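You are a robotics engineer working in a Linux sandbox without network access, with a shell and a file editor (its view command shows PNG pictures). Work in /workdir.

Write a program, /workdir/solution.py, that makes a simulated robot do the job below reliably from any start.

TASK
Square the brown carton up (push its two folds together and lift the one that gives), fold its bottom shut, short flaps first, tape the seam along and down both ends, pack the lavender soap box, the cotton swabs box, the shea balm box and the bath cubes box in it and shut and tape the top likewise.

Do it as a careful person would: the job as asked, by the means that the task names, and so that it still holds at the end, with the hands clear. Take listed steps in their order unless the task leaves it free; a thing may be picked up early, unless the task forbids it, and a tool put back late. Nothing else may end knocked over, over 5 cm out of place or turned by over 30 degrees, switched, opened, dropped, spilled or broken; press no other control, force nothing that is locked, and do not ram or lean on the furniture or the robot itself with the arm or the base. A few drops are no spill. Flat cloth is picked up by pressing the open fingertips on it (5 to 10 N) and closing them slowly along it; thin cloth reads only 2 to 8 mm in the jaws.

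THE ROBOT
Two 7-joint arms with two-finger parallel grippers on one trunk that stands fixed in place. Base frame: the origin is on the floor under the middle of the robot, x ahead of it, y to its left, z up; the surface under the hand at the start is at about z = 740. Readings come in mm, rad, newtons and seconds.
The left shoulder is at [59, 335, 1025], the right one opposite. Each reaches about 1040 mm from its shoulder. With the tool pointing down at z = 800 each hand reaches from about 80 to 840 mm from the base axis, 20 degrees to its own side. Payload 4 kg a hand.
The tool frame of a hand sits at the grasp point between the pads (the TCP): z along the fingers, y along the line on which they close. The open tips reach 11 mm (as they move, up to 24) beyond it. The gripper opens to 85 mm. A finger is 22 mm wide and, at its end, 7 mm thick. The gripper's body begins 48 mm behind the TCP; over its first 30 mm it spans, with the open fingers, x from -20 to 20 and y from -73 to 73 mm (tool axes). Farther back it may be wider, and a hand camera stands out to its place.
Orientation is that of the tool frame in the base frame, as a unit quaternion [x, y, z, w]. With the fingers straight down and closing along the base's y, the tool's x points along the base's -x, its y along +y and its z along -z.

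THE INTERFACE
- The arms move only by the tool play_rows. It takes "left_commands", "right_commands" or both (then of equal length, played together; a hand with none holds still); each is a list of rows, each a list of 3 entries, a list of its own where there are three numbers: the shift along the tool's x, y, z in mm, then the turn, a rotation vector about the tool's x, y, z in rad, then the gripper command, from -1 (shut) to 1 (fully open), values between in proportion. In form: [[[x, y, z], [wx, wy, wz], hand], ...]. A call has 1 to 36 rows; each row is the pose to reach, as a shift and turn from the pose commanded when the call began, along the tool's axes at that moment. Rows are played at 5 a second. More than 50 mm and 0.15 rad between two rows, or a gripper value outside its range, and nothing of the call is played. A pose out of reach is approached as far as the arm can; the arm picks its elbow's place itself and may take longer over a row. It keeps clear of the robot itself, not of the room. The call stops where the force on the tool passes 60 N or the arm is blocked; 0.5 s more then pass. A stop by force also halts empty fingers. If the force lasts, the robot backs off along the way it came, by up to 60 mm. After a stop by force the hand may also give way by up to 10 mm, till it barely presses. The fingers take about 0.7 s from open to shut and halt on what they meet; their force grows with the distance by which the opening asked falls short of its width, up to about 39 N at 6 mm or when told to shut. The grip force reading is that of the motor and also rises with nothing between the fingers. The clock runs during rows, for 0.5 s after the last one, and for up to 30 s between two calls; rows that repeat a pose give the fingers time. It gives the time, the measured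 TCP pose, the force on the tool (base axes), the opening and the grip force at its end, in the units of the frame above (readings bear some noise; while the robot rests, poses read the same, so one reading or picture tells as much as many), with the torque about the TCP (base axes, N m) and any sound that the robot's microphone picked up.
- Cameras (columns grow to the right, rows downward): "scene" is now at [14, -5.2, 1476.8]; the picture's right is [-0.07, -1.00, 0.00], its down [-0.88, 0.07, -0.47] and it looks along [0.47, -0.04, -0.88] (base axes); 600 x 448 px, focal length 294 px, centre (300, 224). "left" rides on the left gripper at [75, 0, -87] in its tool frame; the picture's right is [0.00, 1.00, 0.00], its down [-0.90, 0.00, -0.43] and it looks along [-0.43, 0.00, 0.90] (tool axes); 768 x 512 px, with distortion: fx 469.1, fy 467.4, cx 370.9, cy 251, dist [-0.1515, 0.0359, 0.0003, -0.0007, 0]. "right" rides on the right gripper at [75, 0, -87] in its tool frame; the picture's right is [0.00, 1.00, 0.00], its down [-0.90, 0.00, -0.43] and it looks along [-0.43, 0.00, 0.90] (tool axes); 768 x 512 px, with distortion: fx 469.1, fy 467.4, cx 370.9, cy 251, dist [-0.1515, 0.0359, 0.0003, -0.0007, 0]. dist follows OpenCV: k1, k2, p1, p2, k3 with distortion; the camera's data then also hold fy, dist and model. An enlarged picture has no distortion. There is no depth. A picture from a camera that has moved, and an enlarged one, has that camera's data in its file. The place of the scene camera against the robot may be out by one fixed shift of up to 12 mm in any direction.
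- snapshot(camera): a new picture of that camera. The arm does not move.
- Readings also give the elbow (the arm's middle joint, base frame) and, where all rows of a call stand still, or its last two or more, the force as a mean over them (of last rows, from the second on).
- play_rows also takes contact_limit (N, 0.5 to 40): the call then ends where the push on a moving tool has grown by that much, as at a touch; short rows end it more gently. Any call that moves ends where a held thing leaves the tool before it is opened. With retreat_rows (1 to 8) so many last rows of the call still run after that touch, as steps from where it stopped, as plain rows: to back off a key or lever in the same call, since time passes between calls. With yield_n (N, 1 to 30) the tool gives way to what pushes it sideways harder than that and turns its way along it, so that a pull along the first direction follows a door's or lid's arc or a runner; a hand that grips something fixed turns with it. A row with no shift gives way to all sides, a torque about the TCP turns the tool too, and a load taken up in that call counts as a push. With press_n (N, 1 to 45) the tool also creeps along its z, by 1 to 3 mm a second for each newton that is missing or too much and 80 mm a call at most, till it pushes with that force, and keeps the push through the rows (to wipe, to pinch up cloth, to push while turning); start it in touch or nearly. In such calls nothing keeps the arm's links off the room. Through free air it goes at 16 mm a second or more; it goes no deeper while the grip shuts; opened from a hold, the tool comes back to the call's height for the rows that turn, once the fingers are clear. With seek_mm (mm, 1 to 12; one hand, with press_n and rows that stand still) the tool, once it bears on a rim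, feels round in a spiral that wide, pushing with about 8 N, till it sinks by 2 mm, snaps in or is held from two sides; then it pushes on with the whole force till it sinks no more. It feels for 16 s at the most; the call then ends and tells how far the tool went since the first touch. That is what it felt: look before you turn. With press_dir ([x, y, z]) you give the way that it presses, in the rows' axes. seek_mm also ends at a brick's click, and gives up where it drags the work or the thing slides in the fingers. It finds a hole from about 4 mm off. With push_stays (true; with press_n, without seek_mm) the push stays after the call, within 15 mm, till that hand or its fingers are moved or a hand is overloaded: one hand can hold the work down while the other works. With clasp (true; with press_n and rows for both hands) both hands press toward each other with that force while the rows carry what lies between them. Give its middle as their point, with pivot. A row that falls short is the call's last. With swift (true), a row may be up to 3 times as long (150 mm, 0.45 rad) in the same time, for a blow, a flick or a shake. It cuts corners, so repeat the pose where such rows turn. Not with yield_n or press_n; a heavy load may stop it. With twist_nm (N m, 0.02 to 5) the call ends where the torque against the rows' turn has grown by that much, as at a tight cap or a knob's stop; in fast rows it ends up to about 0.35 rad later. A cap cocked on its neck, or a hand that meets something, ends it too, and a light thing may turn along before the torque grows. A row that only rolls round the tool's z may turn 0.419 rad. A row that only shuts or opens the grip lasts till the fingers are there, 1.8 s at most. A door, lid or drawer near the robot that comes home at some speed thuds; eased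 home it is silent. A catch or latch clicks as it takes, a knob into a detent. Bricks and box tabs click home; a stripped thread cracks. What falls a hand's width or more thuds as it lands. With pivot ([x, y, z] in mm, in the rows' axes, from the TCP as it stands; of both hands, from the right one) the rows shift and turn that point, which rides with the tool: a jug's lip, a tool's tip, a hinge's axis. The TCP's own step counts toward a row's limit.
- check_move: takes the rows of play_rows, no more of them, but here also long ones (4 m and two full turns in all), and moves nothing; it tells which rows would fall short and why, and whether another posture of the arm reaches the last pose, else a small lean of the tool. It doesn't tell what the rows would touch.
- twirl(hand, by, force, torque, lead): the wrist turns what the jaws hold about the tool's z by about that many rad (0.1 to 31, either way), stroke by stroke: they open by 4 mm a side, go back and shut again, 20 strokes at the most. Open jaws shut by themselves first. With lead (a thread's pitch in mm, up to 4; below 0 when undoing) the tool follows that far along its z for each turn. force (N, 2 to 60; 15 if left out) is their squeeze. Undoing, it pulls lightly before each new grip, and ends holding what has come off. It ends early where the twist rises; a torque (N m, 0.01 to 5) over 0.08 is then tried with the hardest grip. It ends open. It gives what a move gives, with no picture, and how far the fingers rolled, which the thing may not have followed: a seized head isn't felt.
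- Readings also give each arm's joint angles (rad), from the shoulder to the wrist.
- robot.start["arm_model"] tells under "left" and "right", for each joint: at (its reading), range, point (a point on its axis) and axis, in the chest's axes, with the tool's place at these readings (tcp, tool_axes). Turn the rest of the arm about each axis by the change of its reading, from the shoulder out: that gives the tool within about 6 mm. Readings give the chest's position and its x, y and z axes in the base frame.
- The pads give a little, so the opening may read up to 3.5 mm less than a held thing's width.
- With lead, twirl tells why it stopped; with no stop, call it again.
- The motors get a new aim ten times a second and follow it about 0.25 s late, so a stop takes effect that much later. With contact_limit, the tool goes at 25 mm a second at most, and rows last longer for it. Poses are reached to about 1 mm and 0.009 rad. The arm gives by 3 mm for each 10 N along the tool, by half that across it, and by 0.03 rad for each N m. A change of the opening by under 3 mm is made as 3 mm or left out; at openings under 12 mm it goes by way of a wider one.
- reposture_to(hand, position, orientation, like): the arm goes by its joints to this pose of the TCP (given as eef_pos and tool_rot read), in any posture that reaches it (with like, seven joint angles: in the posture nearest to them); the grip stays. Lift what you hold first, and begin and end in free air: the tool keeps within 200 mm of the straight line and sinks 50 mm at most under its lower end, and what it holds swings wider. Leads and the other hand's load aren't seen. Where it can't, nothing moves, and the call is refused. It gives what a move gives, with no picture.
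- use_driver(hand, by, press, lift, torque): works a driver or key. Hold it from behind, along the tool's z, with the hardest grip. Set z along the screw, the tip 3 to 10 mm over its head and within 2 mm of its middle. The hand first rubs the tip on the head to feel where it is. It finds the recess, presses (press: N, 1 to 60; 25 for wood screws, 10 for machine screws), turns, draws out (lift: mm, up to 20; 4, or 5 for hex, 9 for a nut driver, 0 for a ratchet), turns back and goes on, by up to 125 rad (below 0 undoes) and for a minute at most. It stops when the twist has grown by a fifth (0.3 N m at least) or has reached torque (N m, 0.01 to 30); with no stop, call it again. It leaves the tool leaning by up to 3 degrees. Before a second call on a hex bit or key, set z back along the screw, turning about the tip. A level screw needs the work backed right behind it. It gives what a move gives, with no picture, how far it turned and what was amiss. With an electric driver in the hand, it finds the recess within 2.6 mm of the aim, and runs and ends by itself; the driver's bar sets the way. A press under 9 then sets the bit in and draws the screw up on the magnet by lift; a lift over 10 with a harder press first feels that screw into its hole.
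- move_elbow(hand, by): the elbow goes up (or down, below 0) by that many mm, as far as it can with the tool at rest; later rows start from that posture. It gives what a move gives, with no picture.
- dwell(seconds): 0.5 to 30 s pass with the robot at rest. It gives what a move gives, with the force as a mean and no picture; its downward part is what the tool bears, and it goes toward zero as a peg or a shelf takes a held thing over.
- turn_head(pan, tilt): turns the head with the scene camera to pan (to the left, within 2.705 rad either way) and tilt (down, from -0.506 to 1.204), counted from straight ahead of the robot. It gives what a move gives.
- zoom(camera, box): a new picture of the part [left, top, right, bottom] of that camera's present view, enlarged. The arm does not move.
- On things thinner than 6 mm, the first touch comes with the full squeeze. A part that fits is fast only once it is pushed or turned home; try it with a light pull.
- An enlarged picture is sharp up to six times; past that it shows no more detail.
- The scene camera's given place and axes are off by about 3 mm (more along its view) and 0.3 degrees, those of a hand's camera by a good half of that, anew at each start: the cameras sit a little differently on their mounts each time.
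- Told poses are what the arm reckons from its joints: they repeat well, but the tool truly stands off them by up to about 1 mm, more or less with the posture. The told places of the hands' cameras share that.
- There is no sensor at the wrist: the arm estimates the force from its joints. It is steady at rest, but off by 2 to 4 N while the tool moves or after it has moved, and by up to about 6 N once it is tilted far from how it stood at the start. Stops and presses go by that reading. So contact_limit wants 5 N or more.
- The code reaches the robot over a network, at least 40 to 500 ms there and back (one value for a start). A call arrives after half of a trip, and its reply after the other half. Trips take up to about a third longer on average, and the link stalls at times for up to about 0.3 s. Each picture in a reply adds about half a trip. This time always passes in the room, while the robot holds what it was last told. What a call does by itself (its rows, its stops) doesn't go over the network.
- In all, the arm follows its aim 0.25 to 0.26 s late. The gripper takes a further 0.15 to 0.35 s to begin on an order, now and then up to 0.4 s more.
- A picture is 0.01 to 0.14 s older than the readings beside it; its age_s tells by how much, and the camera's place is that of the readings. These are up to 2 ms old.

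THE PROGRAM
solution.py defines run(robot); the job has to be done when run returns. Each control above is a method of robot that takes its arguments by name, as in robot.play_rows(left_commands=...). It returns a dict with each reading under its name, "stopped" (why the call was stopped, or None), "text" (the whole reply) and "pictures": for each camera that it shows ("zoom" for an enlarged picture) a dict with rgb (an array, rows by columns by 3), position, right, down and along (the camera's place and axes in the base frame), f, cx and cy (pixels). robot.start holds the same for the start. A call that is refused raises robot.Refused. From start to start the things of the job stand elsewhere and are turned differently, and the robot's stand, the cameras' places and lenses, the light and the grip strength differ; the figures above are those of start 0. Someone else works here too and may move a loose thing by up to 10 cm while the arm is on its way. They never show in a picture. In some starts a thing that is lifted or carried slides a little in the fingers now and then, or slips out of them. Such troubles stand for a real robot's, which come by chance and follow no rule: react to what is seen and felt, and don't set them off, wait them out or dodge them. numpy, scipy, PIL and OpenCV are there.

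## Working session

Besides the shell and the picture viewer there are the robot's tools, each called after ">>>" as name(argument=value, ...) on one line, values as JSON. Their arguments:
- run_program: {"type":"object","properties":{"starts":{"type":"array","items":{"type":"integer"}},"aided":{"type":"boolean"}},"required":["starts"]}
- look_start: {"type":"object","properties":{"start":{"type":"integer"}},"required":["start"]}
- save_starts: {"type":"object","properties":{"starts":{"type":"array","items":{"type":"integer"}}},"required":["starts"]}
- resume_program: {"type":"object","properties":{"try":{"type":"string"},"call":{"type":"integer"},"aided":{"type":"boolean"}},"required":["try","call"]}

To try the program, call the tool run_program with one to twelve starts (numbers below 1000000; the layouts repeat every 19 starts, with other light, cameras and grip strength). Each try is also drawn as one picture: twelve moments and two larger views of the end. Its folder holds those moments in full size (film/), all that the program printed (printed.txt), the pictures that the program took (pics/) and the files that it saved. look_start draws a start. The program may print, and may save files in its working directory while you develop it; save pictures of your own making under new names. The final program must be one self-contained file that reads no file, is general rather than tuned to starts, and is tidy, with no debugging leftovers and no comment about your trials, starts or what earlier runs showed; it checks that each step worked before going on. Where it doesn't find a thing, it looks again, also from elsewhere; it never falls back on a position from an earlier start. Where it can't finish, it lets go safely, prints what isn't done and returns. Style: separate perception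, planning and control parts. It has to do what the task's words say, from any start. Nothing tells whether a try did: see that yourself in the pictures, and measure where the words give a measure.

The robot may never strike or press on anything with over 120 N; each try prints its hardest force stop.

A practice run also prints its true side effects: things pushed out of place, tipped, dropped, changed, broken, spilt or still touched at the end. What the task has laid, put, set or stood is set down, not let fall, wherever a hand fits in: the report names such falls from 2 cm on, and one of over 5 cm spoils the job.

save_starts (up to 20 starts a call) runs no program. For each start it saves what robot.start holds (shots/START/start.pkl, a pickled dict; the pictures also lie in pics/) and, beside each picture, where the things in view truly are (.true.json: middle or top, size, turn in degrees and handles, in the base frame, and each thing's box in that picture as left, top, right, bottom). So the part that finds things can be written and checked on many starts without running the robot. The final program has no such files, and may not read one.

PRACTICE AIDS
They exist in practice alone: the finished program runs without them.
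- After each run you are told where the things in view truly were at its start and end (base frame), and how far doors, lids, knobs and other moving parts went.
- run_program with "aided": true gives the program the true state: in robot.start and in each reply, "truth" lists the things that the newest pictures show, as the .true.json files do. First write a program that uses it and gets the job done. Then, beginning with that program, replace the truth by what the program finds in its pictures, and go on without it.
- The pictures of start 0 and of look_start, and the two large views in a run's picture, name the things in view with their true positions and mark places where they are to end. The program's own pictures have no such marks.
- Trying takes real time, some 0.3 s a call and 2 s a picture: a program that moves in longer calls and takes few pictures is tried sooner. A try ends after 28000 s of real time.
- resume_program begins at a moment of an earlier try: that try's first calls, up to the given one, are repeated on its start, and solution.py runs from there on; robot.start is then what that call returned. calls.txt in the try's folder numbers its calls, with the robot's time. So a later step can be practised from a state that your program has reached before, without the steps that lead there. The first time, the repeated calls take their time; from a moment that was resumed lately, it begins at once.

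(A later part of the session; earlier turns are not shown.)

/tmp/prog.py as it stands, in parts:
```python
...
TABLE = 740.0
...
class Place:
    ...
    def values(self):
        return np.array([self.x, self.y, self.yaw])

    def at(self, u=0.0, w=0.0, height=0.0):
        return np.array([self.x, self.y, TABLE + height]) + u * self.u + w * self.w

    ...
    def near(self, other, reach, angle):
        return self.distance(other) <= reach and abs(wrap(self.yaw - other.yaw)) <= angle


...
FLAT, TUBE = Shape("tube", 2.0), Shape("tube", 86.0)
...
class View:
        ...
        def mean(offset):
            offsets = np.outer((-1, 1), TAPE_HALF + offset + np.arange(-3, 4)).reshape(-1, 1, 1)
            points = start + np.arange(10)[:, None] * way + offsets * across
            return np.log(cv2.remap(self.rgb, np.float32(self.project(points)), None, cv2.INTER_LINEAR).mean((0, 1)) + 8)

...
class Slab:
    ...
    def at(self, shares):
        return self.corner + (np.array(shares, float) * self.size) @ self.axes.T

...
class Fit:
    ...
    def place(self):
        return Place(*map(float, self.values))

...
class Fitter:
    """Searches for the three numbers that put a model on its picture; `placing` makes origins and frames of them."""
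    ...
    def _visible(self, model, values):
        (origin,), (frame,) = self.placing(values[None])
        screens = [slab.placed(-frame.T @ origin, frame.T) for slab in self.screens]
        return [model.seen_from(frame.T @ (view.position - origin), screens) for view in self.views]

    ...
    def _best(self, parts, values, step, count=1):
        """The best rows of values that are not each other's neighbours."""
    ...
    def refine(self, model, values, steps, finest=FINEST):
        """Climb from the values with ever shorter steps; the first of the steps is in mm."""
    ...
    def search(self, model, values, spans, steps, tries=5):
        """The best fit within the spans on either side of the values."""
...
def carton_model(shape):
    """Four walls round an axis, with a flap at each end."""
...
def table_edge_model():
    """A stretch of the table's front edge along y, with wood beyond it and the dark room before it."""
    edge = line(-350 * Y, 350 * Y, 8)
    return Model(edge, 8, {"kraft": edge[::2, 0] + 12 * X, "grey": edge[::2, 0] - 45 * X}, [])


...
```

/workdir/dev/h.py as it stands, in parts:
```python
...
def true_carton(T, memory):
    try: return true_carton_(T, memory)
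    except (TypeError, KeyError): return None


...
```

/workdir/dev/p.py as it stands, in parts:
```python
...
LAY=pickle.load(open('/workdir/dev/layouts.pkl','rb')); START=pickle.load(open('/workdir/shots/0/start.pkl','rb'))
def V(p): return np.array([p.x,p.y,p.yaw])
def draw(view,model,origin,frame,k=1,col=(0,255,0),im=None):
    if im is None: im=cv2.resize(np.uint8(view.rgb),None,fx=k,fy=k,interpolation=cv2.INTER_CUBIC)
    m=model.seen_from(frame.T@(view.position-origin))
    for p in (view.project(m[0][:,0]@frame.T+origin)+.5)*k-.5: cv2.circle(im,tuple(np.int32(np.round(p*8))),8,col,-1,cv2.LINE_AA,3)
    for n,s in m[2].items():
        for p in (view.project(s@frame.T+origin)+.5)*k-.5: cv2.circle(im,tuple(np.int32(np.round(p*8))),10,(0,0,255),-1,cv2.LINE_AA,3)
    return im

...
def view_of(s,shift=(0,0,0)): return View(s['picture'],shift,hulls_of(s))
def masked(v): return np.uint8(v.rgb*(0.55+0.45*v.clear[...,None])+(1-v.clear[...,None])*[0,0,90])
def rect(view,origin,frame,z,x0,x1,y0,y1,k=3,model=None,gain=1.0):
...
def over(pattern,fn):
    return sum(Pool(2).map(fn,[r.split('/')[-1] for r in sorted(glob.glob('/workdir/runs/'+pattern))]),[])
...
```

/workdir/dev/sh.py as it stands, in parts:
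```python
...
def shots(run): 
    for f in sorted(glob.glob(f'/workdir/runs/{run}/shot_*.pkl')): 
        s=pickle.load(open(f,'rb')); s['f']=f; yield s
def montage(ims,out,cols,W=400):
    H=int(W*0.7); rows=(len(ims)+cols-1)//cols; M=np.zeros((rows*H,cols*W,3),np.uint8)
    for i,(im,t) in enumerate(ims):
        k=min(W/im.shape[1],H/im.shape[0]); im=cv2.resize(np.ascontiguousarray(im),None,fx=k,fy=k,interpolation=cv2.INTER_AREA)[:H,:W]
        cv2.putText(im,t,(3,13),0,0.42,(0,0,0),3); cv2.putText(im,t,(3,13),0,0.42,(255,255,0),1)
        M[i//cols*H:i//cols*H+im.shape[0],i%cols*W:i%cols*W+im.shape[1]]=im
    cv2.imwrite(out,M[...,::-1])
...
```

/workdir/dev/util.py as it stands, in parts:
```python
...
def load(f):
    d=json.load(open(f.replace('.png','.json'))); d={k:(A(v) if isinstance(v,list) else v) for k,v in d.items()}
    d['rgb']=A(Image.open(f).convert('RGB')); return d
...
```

```bash
cd /workdir; python3 - <<'E'
import pickle,numpy as np
np.set_printoptions(precision=0,suppress=True)
L=pickle.load(open('dev/layouts.pkl','rb'))
print(L[0])
for i,l in enumerate(L): print(i,l['carton'],np.array(l['gun']),{k:v for k,v in l.items() if k not in('carton','gun')}.keys() if i==0 else '')
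E
cat dev/table_truth.py | head -40; cat dev/mock.py | head -80
```

```text
{'edge': 343, 'gun': (545, -559, -2), 'leaf': (array([ 781., -248.,  740.]), array([-0., -1.,  0.])), 'tray': (array([592., 159., 746.]), 34.0), 'carton': (array([ 529., -145.,  742.]), -95.0), 'T': {'brown carton': {'name': 'brown carton', 'centre': [529.0, -145.0, 742.0], 'size': [220.0, 101.0, 4.0], 'yaw': -95.0, 'tilt': 0, 'foot_top_z': [740.0, 743.0]}, 'lavender soap box': {'name': 'lavender soap box', 'centre': [592.0, 80.0, 761.0], 'size': [56.0, 85.0, 34.0], 'yaw': 34.0, 'tilt': 0, 'foot_top_z': [744.0, 778.0], 'box': [240, 158, 274, 189]}, 'brown carton inside': {'name': 'brown carton inside', 'top': [484.0, -141.0, 818.0], 'size': [208.0, 138.0], 'yaw': -95.0}, 'cotton swabs box': {'name': 'cotton swabs box', 'centre': [592.0, 238.0, 764.0], 'size': [50.0, 80.0, 40.0], 'yaw': 34.0, 'tilt': 0, 'foot_top_z': [744.0, 784.0], 'box': [188, 160, 222, 190]}, 'shea balm box': {'name': 'shea balm box', 'centre': [666.0, 131.0, 764.0], 'size': [48.0, 48.0, 40.0], 'yaw': 34.0, 'tilt': 0, 'foot_top_z': [744.0, 784.0], 'box': [230, 143, 252, 167]}, 'bath cubes box': {'name': 'bath cubes box', 'centre': [518.0, 187.0, 762.0], 'size': [42.0, 90.0, 36.0], 'yaw': 34.0, 'tilt': 0, 'foot_top_z': [744.0, 780.0], 'box': [202, 179, 238, 210]}, 'grey goods tray': {'name': 'grey goods tray', 'centre': [592.0, 159.0, 746.0], 'size': [200.0, 280.0, 12.0], 'yaw': 34.0, 'tilt': 0, 'foot_top_z': [740.0, 752.0], 'box': [178, 138, 286, 223]}, 'brown carton left wall': {'name': 'brown carton left wall', 'centre': [532.0, -110.0, 748.0], 'moves': 'turns', 'axis': [-1.0, 0.1, 0.0], 'pivot': [525.0, -185.0, 749.0], 'now': 2.0, 'shut_open': [90.0, 0.0], 'box': [294, 175, 345, 201]}, 'brown carton back wall': {'name': 'brown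 carton back wall', 'centre': [515.0, -294.0, 751.0], 'moves': 'turns', 'axis': [-1.0, 0.1, 0.0], 'pivot': [504.0, -404.0, 749.0], 'now': 178.0, 'shut_open': [90.0, 0.0], 'box': [343, 174, 419, 204]}, 'brown carton front bottom flap': {'name': 'brown carton front bottom flap', 'centre': [440.0, -136.0, 742.0], 'handles': [[414.0, -98.0, 742.0]], 'moves': 'turns', 'axis': [0.1, 1.0, 0.0], 'pivot': [478.0, -140.0, 742.0], 'now': 0.0, 'shut_open': [90.0, 0.0], 'box': [295, 203, 369, 226]}, 'brown carton left bottom flap': {'name': 'brown carton left bottom flap', 'centre': [448.0, -102.0, 748.0], 'handles': [[416.0, -123.0, 749.0]], 'moves': 'turns', 'axis': [-0.1, -0.99, 0.03], 'pivot': [486.0, -105.0, 748.0], 'now': 0.0, 'shut_open': [90.0, 0.0], 'box': [295, 200, 345, 223]}, 'brown carton back bottom flap': {'name': 'brown carton back bottom flap', 'centre': [426.0, -286.0, 751.0], 'handles': [[393.0, -318.0, 751.0]], 'moves': 'turns', 'axis': [-0.1, -1.0, 0.0], 'pivot': [464.0, -289.0, 751.0], 'now': 0.0, 'shut_open': [90.0, 0.0], 'box': [346, 201, 422, 226]}, 'brown carton front top flap': {'name': 'brown carton front top flap', 'centre': [617.0, -153.0, 742.0], 'handles': [[647.0, -156.0, 742.0]], 'moves': 'turns', 'axis': [-0.1, -1.0, 0.0], 'pivot': [579.0, -150.0, 742.0], 'now': 0.0, 'shut_open': [90.0, 0.0], 'box': [297, 156, 344, 175]}, 'brown carton left top flap': {'name': 'brown carton left top flap', 'centre': [617.0, -118.0, 748.0], 'handles': [[646.0, -121.0, 748.0]], 'moves': 'turns', 'axis': [0.1, 0.99, -0.03], 'pivot': [579.0, -114.0, 748.0], 'now': 0.0, 'shut_open': [90.0, 0.0], 'box': [296, 156, 342, 175]}, 'brown carton back top flap': {'name': 'brown carton back top flap', 'centre': [603.0, -303.0, 751.0], 'handles': [[633.0, -305.0, 751.0]], 'moves':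 'turns', 'axis': [0.1, 1.0, 0.0], 'pivot': [565.0, -299.0, 751.0], 'now': 0.0, 'shut_open': [90.0, 0.0], 'box': [343, 156, 412, 175]}, 'carton leaflet': {'name': 'carton leaflet', 'centre': [877.0, -251.0, 873.0], 'size': [420.0, 193.0, 265.0], 'yaw': -92.0, 'tilt': 0, 'foot_top_z': [740.0, 1005.0], 'box': [288, 23, 428, 130]}}}
0 (array([ 529., -145.,  742.]), -95.0) [ 545 -559   -2] dict_keys(['edge', 'leaf', 'tray', 'T'])
1 (array([ 463., -148.,  742.]), -121.0) [ 455 -505  -15] 
2 (array([ 411., -220.,  742.]), -121.0) [ 405 -575  -10] 
3 (array([ 440., -125.,  742.]), -90.0) [ 465 -525   -3] 
4 (array([ 363., -181.,  748.]), -61) [ 394 -576    7] 
5 (array([ 545., -192.,  742.]), -56.0) [ 551 -559   10] 
6 (array([ 450., -159.,  742.]), -106.0) [ 455 -610   -3] 
7 (array([369., -83., 742.]), -67.0) [ 390 -495   -8] 
8 (array([ 390., -275.,  742.]), -90.0) [ 380 -680    0] 
9 (array([ 447., -163.,  742.]), -75.0) [ 450 -555   -8] 
10 (array([403., -77., 742.]), -98.0) [ 390 -520    0] 
11 (array([ 441., -196.,  742.]), -82.0) [ 420 -705    0] 
12 (array([ 436., -191.,  742.]), -91.0) [ 381 -550   -3] 
13 (array([ 441., -168.,  742.]), -72.0) [ 473 -555   -1] 
14 (array([ 440., -129.,  742.]), -61.0) [ 510 -485   12] 
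15 (array([ 479., -196.,  742.]), -69.0) [ 490 -545  -15] 
16 (array([404., -85., 742.]), -92.0) [ 440 -450   15] 
17 (array([ 482., -231.,  742.]), -73.0) [ 485 -652  -15] 
18 (array([ 476., -121.,  742.]), -83.0) [ 450 -450   -5] 


class TruthTable:
    def __init__(s,edge,leaf,polys):
        s.edge=edge; s.leaf=leaf
        m=np.ones((400,700),np.uint8)
        for P in polys: cv2.fillPoly(m,[np.int32(np.round(np.c_[(P[:,1]+900)/2,(P[:,0]-100)/2]))],0)
        s.d=ndimage.distance_transform_edt(m)*2-ndimage.distance_transform_edt(1-m)*2
    def clearance(s,P): return ndimage.map_coordinates(s.d,[(P[...,0]-100)/2,(P[...,1]+900)/2],order=1,mode='nearest')
    def inside(s,P): return P[...,0]-s.edge
    def leaflet_distance(s,P):
        c,u=s.leaf; w=np.cross(Z,u); e=unit(0.5*w+Z); n=np.cross(u,e); d=P-c
        return np.sqrt(np.maximum(0,np.abs(d@u)-210)**2+np.maximum(0,d@e-297)**2+(d@n)**2)
def _rect(p,u0,u1,w0,w1): return np.array([p.at(a,b)[:2] for a,b in ((u0,w0),(u1,w0),(u1,w1),(u0,w1))])
def truth_table(L):
    c,u=L['leaf']; lp=Place(c[0],c[1],np.degrees(np.arctan2(u[1],u[0]))); g=Place(*L['gun']); t=Place(*L['tray'][0][:2],L['tray'][1])
    circ=np.array([g.at(38+54*np.cos(a),10.5+54*np.sin(a))[:2] for a in np.linspace(0,6.28,20)])
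    return TruthTable(L['edge'],L['leaf'],[_rect(lp,-210,210,0,190),_rect(t,-100,100,-140,140),circ,_rect(g,-152,-15,-28,-5),_rect(g,60,155,-62,0),_rect(g,-45,-15,-5,25)])
"""offline: kinematic mock of the robot; usage mock.py [layouts] [-v]"""
import pickle,sys,os,time
src=''.join(open(f'/workdir/dev/s/{f}').read() for f in sorted(os.listdir('/workdir/dev/s')) if f.endswith('.py'))
exec(compile(src,'prog','exec')); exec(open('/workdir/dev/table_truth.py').read())
np.set_printoptions(precision=2,suppress=True,linewidth=200)
LAY=pickle.load(open('/workdir/dev/layouts.pkl','rb'))
def hand_balls(gap):
    t=tip_length(gap); h=gap/2+3; k=63+10*gap/85
    B=[((0,s*h,z),8) for s in (-1,1) for z in (t-8,t-22)]+[((0,s*(k-16),z),16) for s in (-1,1) for z in (-50,-75)]+[((0,s*(h+k-14)/2,-22),13) for s in (-1,1)]
    B+=[((0,0,-65),20),((0,0,-132),38),((0,0,-180),42),((0,0,-240),42),((80,0,-97),20),((-40,0,-100),17),((55,30,-148),22),((55,-30,-148),22)]
    return np.array([b[0] for b in B],float),np.array([b[1] for b in B],float)
GB=np.array([(38+28*np.cos(a),10.5+28*np.sin(a),0,27) for a in np.arange(8)*np.pi/4]+[(x,-16.5,0,16) for x in (-135,-105,-75,-45)]+[(142.5,-48.5,z,12) for z in (-15,0,15)]+[(110,-30,z,12) for z in (-15,15)])
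def boxd(P,pl,hu,hw,h0,h1):
    d=(P-pl.at(0,0,(h0+h1)/2))@pl.frame; q=np.abs(d)-[hu,hw,(h1-h0)/2]
class Mock:
    class Refused(Exception): pass
    def __init__(s,n):
        s.start=pickle.load(open(f'/workdir/shots/{n}/start.pkl','rb')); s.L=LAY[n]; s.table=truth_table(s.L)
        s.M={h:ArmModel(s.start,h) for h in HANDS}; s.q={h:np.array(s.start[h+'_joint angles']) for h in HANDS}
        s.c={h:Pose(np.array(s.start[h+'_eef_pos']),Rotation.from_quat(s.start[h+'_tool_rot']).as_matrix(),85.) for h in HANDS}
        s.worst={}; s.calls=0; s.elb=0; s.rows=0; s.hold=None; s.shape='flat'; s.job=None; s.log=[]
    def where(s):
        f=sys._getframe(); o=[]
        while f:
            if f.f_code.co_filename=='prog' and isinstance(f.f_locals.get('self'),Job) and f.f_code.co_name not in('<lambda>',): o.append(f'{f.f_code.co_name}:{f.f_lineno}')
            f=f.f_back
        return '<'.join(o[:2])
    def flag(s,k,v,lim,w):
        if v<lim: s.worst[(k,w)]=min(s.worst.get((k,w),1e9),v)
    def check(s,w,free):
        B={}
        for h in HANDS:
            p,R,P,_=s.M[h].forward(s.q[h]); b,r=hand_balls(s.c[h].gap); b=p+b@R.T
            arm=np.array([P[1]+(P[3]-P[1])*f for f in np.linspace(0,1,9)]+[P[3]+(P[5]-P[3])*f for f in np.linspace(0,1,7)[1:]])
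            nb=len(b)
            if h=='right' and s.hold:
                o,G=s.hold.gun(Pose(p,R,0)); b=np.vstack([b,o+GB[:,:3]@G.T]); r=np.r_[r,GB[:,3]]
            B[h]=(np.vstack([b,arm]),np.r_[r,[47]*len(arm)]); Q,rr=B[h]; t=h[0]
            m=np.minimum(s.q[h]-s.M[h].low,s.M[h].high-s.q[h]); s.flag(f'{t} j{m.argmin()+1}',m.min(),0.08,w)
            s.flag(t+' leaflet',(s.table.leaflet_distance(Q)-rr).min(),18,w)
            s.flag(t+' table',(Q[4:nb,2]-r[4:nb]-TABLE).min(),5,w)
            s.flag(t+' chest',(np.hypot(np.maximum(0,Q[:,0]-170),np.maximum(0,Q[:,2]-897))+np.maximum(0,np.abs(Q[:,1])-420)-rr).min(),15,w)
            s.flag(t+' column',(np.hypot(Q[:,0]+10,Q[:,1])-40-rr).min(),15,w)
            own=np.vstack([arm[:9],P[1]-65*Z]); s.flag(t+' own',(np.linalg.norm(b[:,None]-own[None],axis=2)-r[:,None]-47).min(),15,w)
            tr=Place(*s.L['tray'][0][:2],s.L['tray'][1])
            if 'pack' not in w and 'box' not in w:
                s.flag(t+' tray',(boxd(b,tr,100,140,0,12)-r).min(),4,w); s.flag(t+' goods',(boxd(b,tr,80,120,0,44)-r).min(),8,w)
            if not s.hold and 'gun' not in w:
                g=Place(*s.L['gun']); G=g.at(0,0,29)+GB[:,:3]@g.frame.T
                s.flag(t+' gun',(np.linalg.norm(b[:,None]-G[None],axis=2)-r[:,None]-GB[:,3]).min(),6,w)
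            if free and s.job.carton and free in (h,'both'):
                sh=s.shape; H={'flat':10,'open':157,'inverted open':253,'inverted folded':232,'inverted':181,'lying':157,'upright open':181,'upright folded':160,'upright':108}[sh]
                s.flag(t+' carton '+sh,(boxd(b,s.job.carton,113.5,126 if sh in('open','lying','flat') else 78.5,0,H)-r).min(),8,w)
        (a,ra),(b,rb)=B['left'],B['right']
        D=np.linalg.norm(a[:,None]-b[None],axis=2)-ra[:,None]-rb; i,j=np.unravel_index(D.argmin(),D.shape)
        N=['tip']*4+['link']*6+['body','cyl','cyl2','cyl3','cam','block','bar','bar']; A=['upper']*9+['fore']*6
        s.flag('arms '+(N+A)[i]+'-'+(N+(['roll']*8+['butt']*4+['nose']*5 if s.hold else [])+A)[j],D.min(),10,w)
    def reading(s,text=''):
        d=dict(stopped=None,text=text,time_s=0)
        for h in HANDS:
            c=s.c[h]; d.update({h+'_eef_pos':c.p,h+'_tool_rot':Rotation.from_matrix(c.R).as_quat(),h+'_opening':22. if (h=='right' and s.hold) else c.gap,h+'_joint angles':s.q[h],h+'_ft_force':np.zeros(3),h+'_gripper_force':25.,h+'_elbow':s.M[h].forward(s.q[h])[2][3]})
        return d
    def play_rows(s,left_commands=None,right_commands=None,**kw):
        C={h:c for h,c in zip(HANDS,(left_commands,right_commands)) if c}; w=s.where(); s.calls+=1
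        base=dict(s.c); n=len(next(iter(C.values()))); s.rows+=n; assert n<=36
        f=sys._getframe(); names=[]
        while f: names.append(f.f_code.co_name); f=f.f_back
        free=('both' if len(C)==2 else next(iter(C))) if ('swing' in names or 'carry' in names) else None
        for i in range(n):
            for h,c in C.items():
                d,rv,g=c[i]; new=Pose(base[h].p+base[h].R@np.array(d),base[h].R@Rotation.from_rotvec(rv).as_matrix(),(g+1)*42.5)
                assert np.linalg.norm(new.p-s.c[h].p)<=50 and np.linalg.norm(s.c[h].turn_to(new))<=0.15,w
                s.c[h]=new; s.q[h],ok=s.M[h].follow(s.q[h],new)
                if not ok:
                    for _ in range(4): s.q[h],ok=s.M[h].follow(s.q[h],new)
                    if not ok: s.flag(h[0]+' REACH',-np.linalg.norm(s.M[h].forward(s.q[h])[0]-new.p),0,w)
            if 'right' in C and 'gun' in w:
                if s.c['right'].gap<5 and not s.hold: s.hold=s.job.planner.gun_hold(Place(*s.L['gun']))
                elif s.c['right'].gap>30: s.hold=None
```

```bash
cd /workdir/dev; cat > m15.py <<'E'
exec(open('/workdir/dev/p.py').read())
print([int(l['carton'][0][0]-l['edge']) for l in LAY],[l['edge'] for l in LAY])
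def one(r):
    ss=[s for s in shots(r) if s['tag'] and s['tag'][0]=='survey' and s['camera']=='scene' and s['picture']['f']<400]
    if not ss: return []
    s=ss[0]; v=view_of(s); m=carton_model(FLAT); t=true_carton(s['truth'],{})[0]
    e=Fitter([v]).search(table_edge_model(),(270,-170,0),(170,0,12),(6,6,2))
    F=Fitter([v]); mid=np.array([e.values[0]+230,-170,-90]); steps=np.array([12,12,4.])
    ranges=[st*np.arange(-round(sp/st),round(sp/st)+1) for sp,st in zip((130,280,55),steps)]
    starts=[]
    for turns in np.array_split(ranges[2],3):
        grid=mid+np.array(list(itertools.product(*ranges[:2],turns))); starts+=F._best(F._visible(m,grid.mean(0)),grid,12,12)
    starts=sorted(starts,key=lambda f:-f.score)
    ok=lambda f: f.place.near(t,35,8)
    rank=[i for i,f in enumerate(starts) if ok(f)][:1]
    R=[F.refine(m,f.values,steps/2,finest=1.3) for f in starts[:12]]
    T=max([f.score for f in R if ok(f)],default=-99); Fa=max([f for f in R if not ok(f)],key=lambda f:f.score,default=R[0])
    return [f'{r} edge {e.values} e{e.edges:.2f} rank {rank} true {T:.0f} false {Fa.score:.0f} at {Fa.values-V(t)}']
for x in over('05[5-9]_start*',one): print(x)
E
python3 m15.py
```

```text
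[186, 213, 215, 193, 134, 205, 206, 176, 191, 209, 201, 191, 243, 188, 145, 187, 154, 145, 205] [343, 250, 196, 247, 229, 340, 244, 193, 199, 238, 202, 250, 193, 253, 295, 292, 250, 337, 271]multiprocessing.pool.RemoteTraceback: 
"""
Traceback (most recent call last):
  File "/workdir/dev/m15.py", line 6, in one
    s=ss[0]; v=view_of(s); m=carton_model(FLAT); t=true_carton(s['truth'],{})[0]
                                                   ~~~~~~~~~~~~~~~~~~~~~~~~~~^^^
TypeError: 'NoneType' object is not subscriptable
"""

The above exception was the direct cause of the following exception:

Traceback (most recent call last):
  File "/workdir/dev/m15.py", line 19, in <module>
    for x in over('05[5-9]_start*',one): print(x)
             ~~~~^^^^^^^^^^^^^^^^^^^^^^
  File "<string>", line 48, in over
TypeError: 'NoneType' object is not subscriptable
```

```bash
cd /workdir/dev; sed -i "s/t=true_carton(s\['truth'\],{})\[0\]/L=LAY[int(r.split('start')[1])%19]; t=Place(*L['carton'][0][:2],L['carton'][1])/" m15.py; python3 m15.py
```

```text
[186, 213, 215, 193, 134, 205, 206, 176, 191, 209, 201, 191, 243, 188, 145, 187, 154, 145, 205] [343, 250, 196, 247, 229, 340, 244, 193, 199, 238, 202, 250, 193, 253, 295, 292, 250, 337, 271]
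055_start0 edge [ 346.8 -170.    -0.2] e0.73 rank [0] true 19 false 5 at [-62.5   9.5   5.2]
055_start12 edge [ 194.  -169.8   -0.1] e0.78 rank [0] true 20 false 4 at [-120.8    3.8    1.8]
055_start7 edge [ 195.2 -170.8    0.2] e0.78 rank [0] true 22 false -2 at [-53.2 174.  -22.2]
056_start1 edge [ 248.5 -177.5   -0.4] e0.59 rank [0] true 18 false -4 at [-94.8 163.2  29.8]
056_start10 edge [ 202.  -146.2   -0.3] e0.75 rank [0] true 20 false 2 at [-79.    6.8   8.5]
056_start12 edge [ 194.  -169.8   -0.1] e0.78 rank [0] true 20 false 4 at [-120.8    3.8    1.8]
056_start16 edge [ 249.  -177.2   -0.2] e0.55 rank [0] true 26 false 9 at [-36.    4.2   0.2]
056_start17 edge [ 294.  -174.5    0. ] e0.66 rank [0] true 17 false -1 at [-60.  140.5   0.8]
056_start18 edge [ 244.  -170.5    0. ] e0.71 rank [0] true 28 false -1 at [-111.5   -3.2   -6.2]
056_start2 edge [ 197.2 -145.     0. ] e0.66 rank [0] true 19 false -1 at [-118.  -190.8    0. ]
056_start26 edge [ 197.2 -154.2    0.1] e0.76 rank [0] true 19 false -1 at [-50.5 175.5 -22.2]
056_start4 edge [ 193.  -150.2    0. ] e0.75 rank [0] true 15 false -3 at [-48.8  79.2 -28.2]
056_start8 edge [ 195.5 -171.5    0. ] e0.76 rank [0] true 19 false 5 at [-73.2  12.    0.8]
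057_start12 edge [ 194.2 -174.    -0.1] e0.78 rank [0] true 20 false 3 at [-120.5    3.8    1.8]
057_start17 edge [ 294.  -163.8    0.1] e0.66 rank [0] true 18 false -1 at [-60.  140.5   0.8]
057_start4 edge [ 193.  -153.5    0. ] e0.74 rank [0] true 15 false -3 at [-48.8  79.2 -28.2]
058_start0 edge [ 346.8 -169.8   -0.2] e0.73 rank [0] true 19 false 5 at [-62.5  10.2   5.2]
058_start1 edge [ 248.5 -176.2   -0.4] e0.60 rank [0] true 17 false -2 at [ 67.2 131.   -0.2]
058_start12 edge [ 194.2 -173.    -0.1] e0.78 rank [0] true 20 false 3 at [-120.5    3.8    1.8]
058_start26 edge [ 197.2 -155.2    0. ] e0.76 rank [0] true 19 false -0 at [-50.5 178.5 -22.2]
058_start4 edge [ 193.  -154.5   -0.1] e0.75 rank [0] true 15 false -2 at [-48.   81.5 -28.5]
058_start8 edge [ 195.8 -166.8    0. ] e0.76 rank [0] true 19 false 5 at [-73.   11.2   0.8]
059_start101 edge [ 248.8 -164.2    0.2] e0.57 rank [0] true 25 false 0 at [ 31.8 144.2   0.2]
059_start104 edge [ 244.8 -172.     0.1] e0.59 rank [0] true 14 false -5 at [-88.5  -1.  -12.8]
059_start105 edge [ 203.8 -162.    -0.2] e0.75 rank [0] true 27 false 2 at [-78.    6.    8.5]
059_start106 edge [ 251.8 -169.2    0.1] e0.59 rank [0] true 15 false -1 at [-79.2  -0.2  -5. ]
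059_start108 edge [ 249.8 -178.8   -0.2] e0.24 rank [0] true 22 false -2 at [ -16.8 -168.5  -17.5]
059_start109 edge [ 244.5 -179.2    0.3] e0.29 rank [0] true 17 false -4 at [ -22.5 -149.   -28.2]
059_start110 edge [ 301.2 -164.8    0.2] e0.60 rank [0] true 12 false -5 at [-60.2 143.    0. ]
059_start111 edge [ 251.8 -177.2    0.1] e0.52 rank [0] true 27 false -1 at [  0.5 -39.2   0. ]
059_start112 edge [ 295.2 -181.2   -0.1] e0.62 rank [0] true 15 false -2 at [-58.  145.    0.2]
059_start113 edge [ 232.8 -175.2    2.2] e0.39 rank [0] true 18 false 0 at [46.8  0.5 -5. ]
059_start116 edge [ 202.5 -145.8    0. ] e0.69 rank [0] true 20 false 0 at [ 71.  128.8   0.2]
059_start117 edge [ 251.8 -167.2   -0.2] e0.69 rank [0] true 35 false 6 at [-70.8   1.5  -1.8]
```

```bash
cd /workdir/dev; cat > m16.py <<'E'
exec(open('/workdir/dev/p.py').read())
ims=[]
for r in ('059_start108','059_start109','059_start113','059_start110'):
    s=[s for s in shots(r) if s['tag'] and s['tag'][0]=='survey'][0]; v=view_of(s)
    e=Fitter([v]).search(table_edge_model(),(270,-170,0),(170,0,12),(6,6,2)); print(r,e,LAY[int(r[-3:])%19]['edge'])
    im=masked(v); draw(v,table_edge_model(),e.place.at(),e.place.frame,1,im=im); ims.append((im,r))
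montage(ims,'/tmp/a.png',2,640)
E
python3 m16.py
```

```text
059_start108 Fit(values=array([ 249.8, -178.8,   -0.2]), score=np.float64(32.579157083809356), edges=np.float64(0.23935378251195077), colour=np.float64(0.8343778951250739), seen=np.float64(78.06915963157525)) 253
059_start109 Fit(values=array([ 244.5, -179.2,    0.3]), score=np.float64(37.41488820300281), edges=np.float64(0.28734460490951375), colour=np.float64(0.8496718913044373), seen=np.float64(77.99361870892457)) 295
059_start113 Fit(values=array([ 232.8, -175.2,    2.2]), score=np.float64(35.315359881772146), edges=np.float64(0.3887747542398409), colour=np.float64(0.7307442659623139), seen=np.float64(77.88231127787375)) 271
059_start110 Fit(values=array([ 301.2, -164.8,    0.2]), score=np.float64(32.30324888802268), edges=np.float64(0.6039275137147723), colour=np.float64(0.49443683664450483), seen=np.float64(78.46566979670408)) 292
```

View /tmp/a.png

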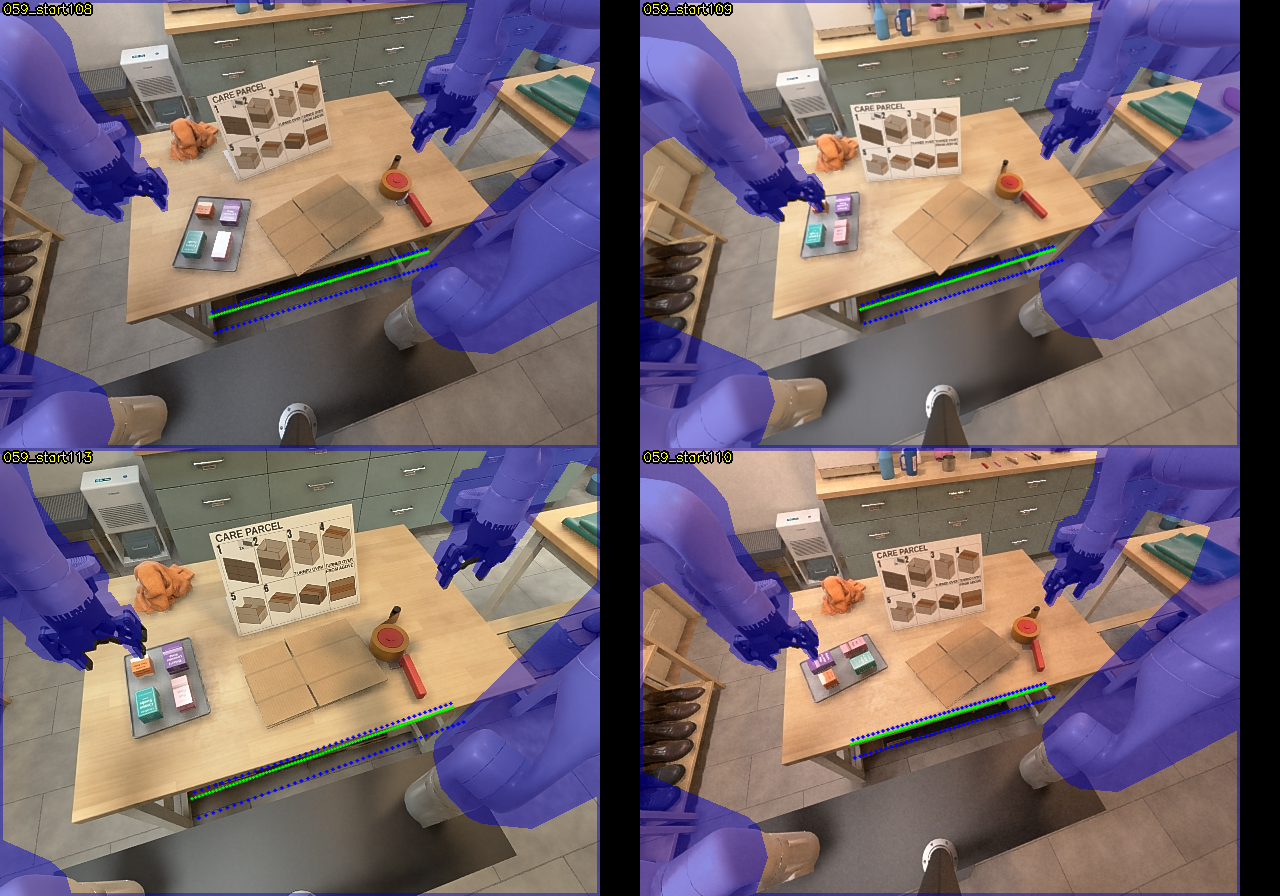

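```bash
cd /workdir/dev; cat > m16.py <<'E'
exec(open('/workdir/dev/p.py').read())
ims=[]
for r in ('059_start108','059_start109','059_start113','059_start110','058_start0','058_start4','058_start12','058_start1','059_start101','059_start104','056_start17','059_start116'):
    s=[s for s in shots(r) if s['tag'] and s['tag'][0]=='survey'][0]; v=view_of(s)
    fr=np.column_stack([-Y,X,Z])
    im=rect(v,np.array([0,0,TABLE]),fr,0,-200,520,120,420,k=1)
    ims.append((im,r+' %d'%LAY[int(r.split('start')[1])%19]['edge']))
H=300
M=np.vstack([np.hstack([cv2.putText(np.ascontiguousarray(im[:,:500]),t,(200,30),0,0.5,(255,0,0),1) for im,t in ims[i:i+3]]) for i in range(0,12,3)])
cv2.imwrite('/tmp/a.png',M[...,::-1])
E
python3 m16.py
```

```text
(no output)
```

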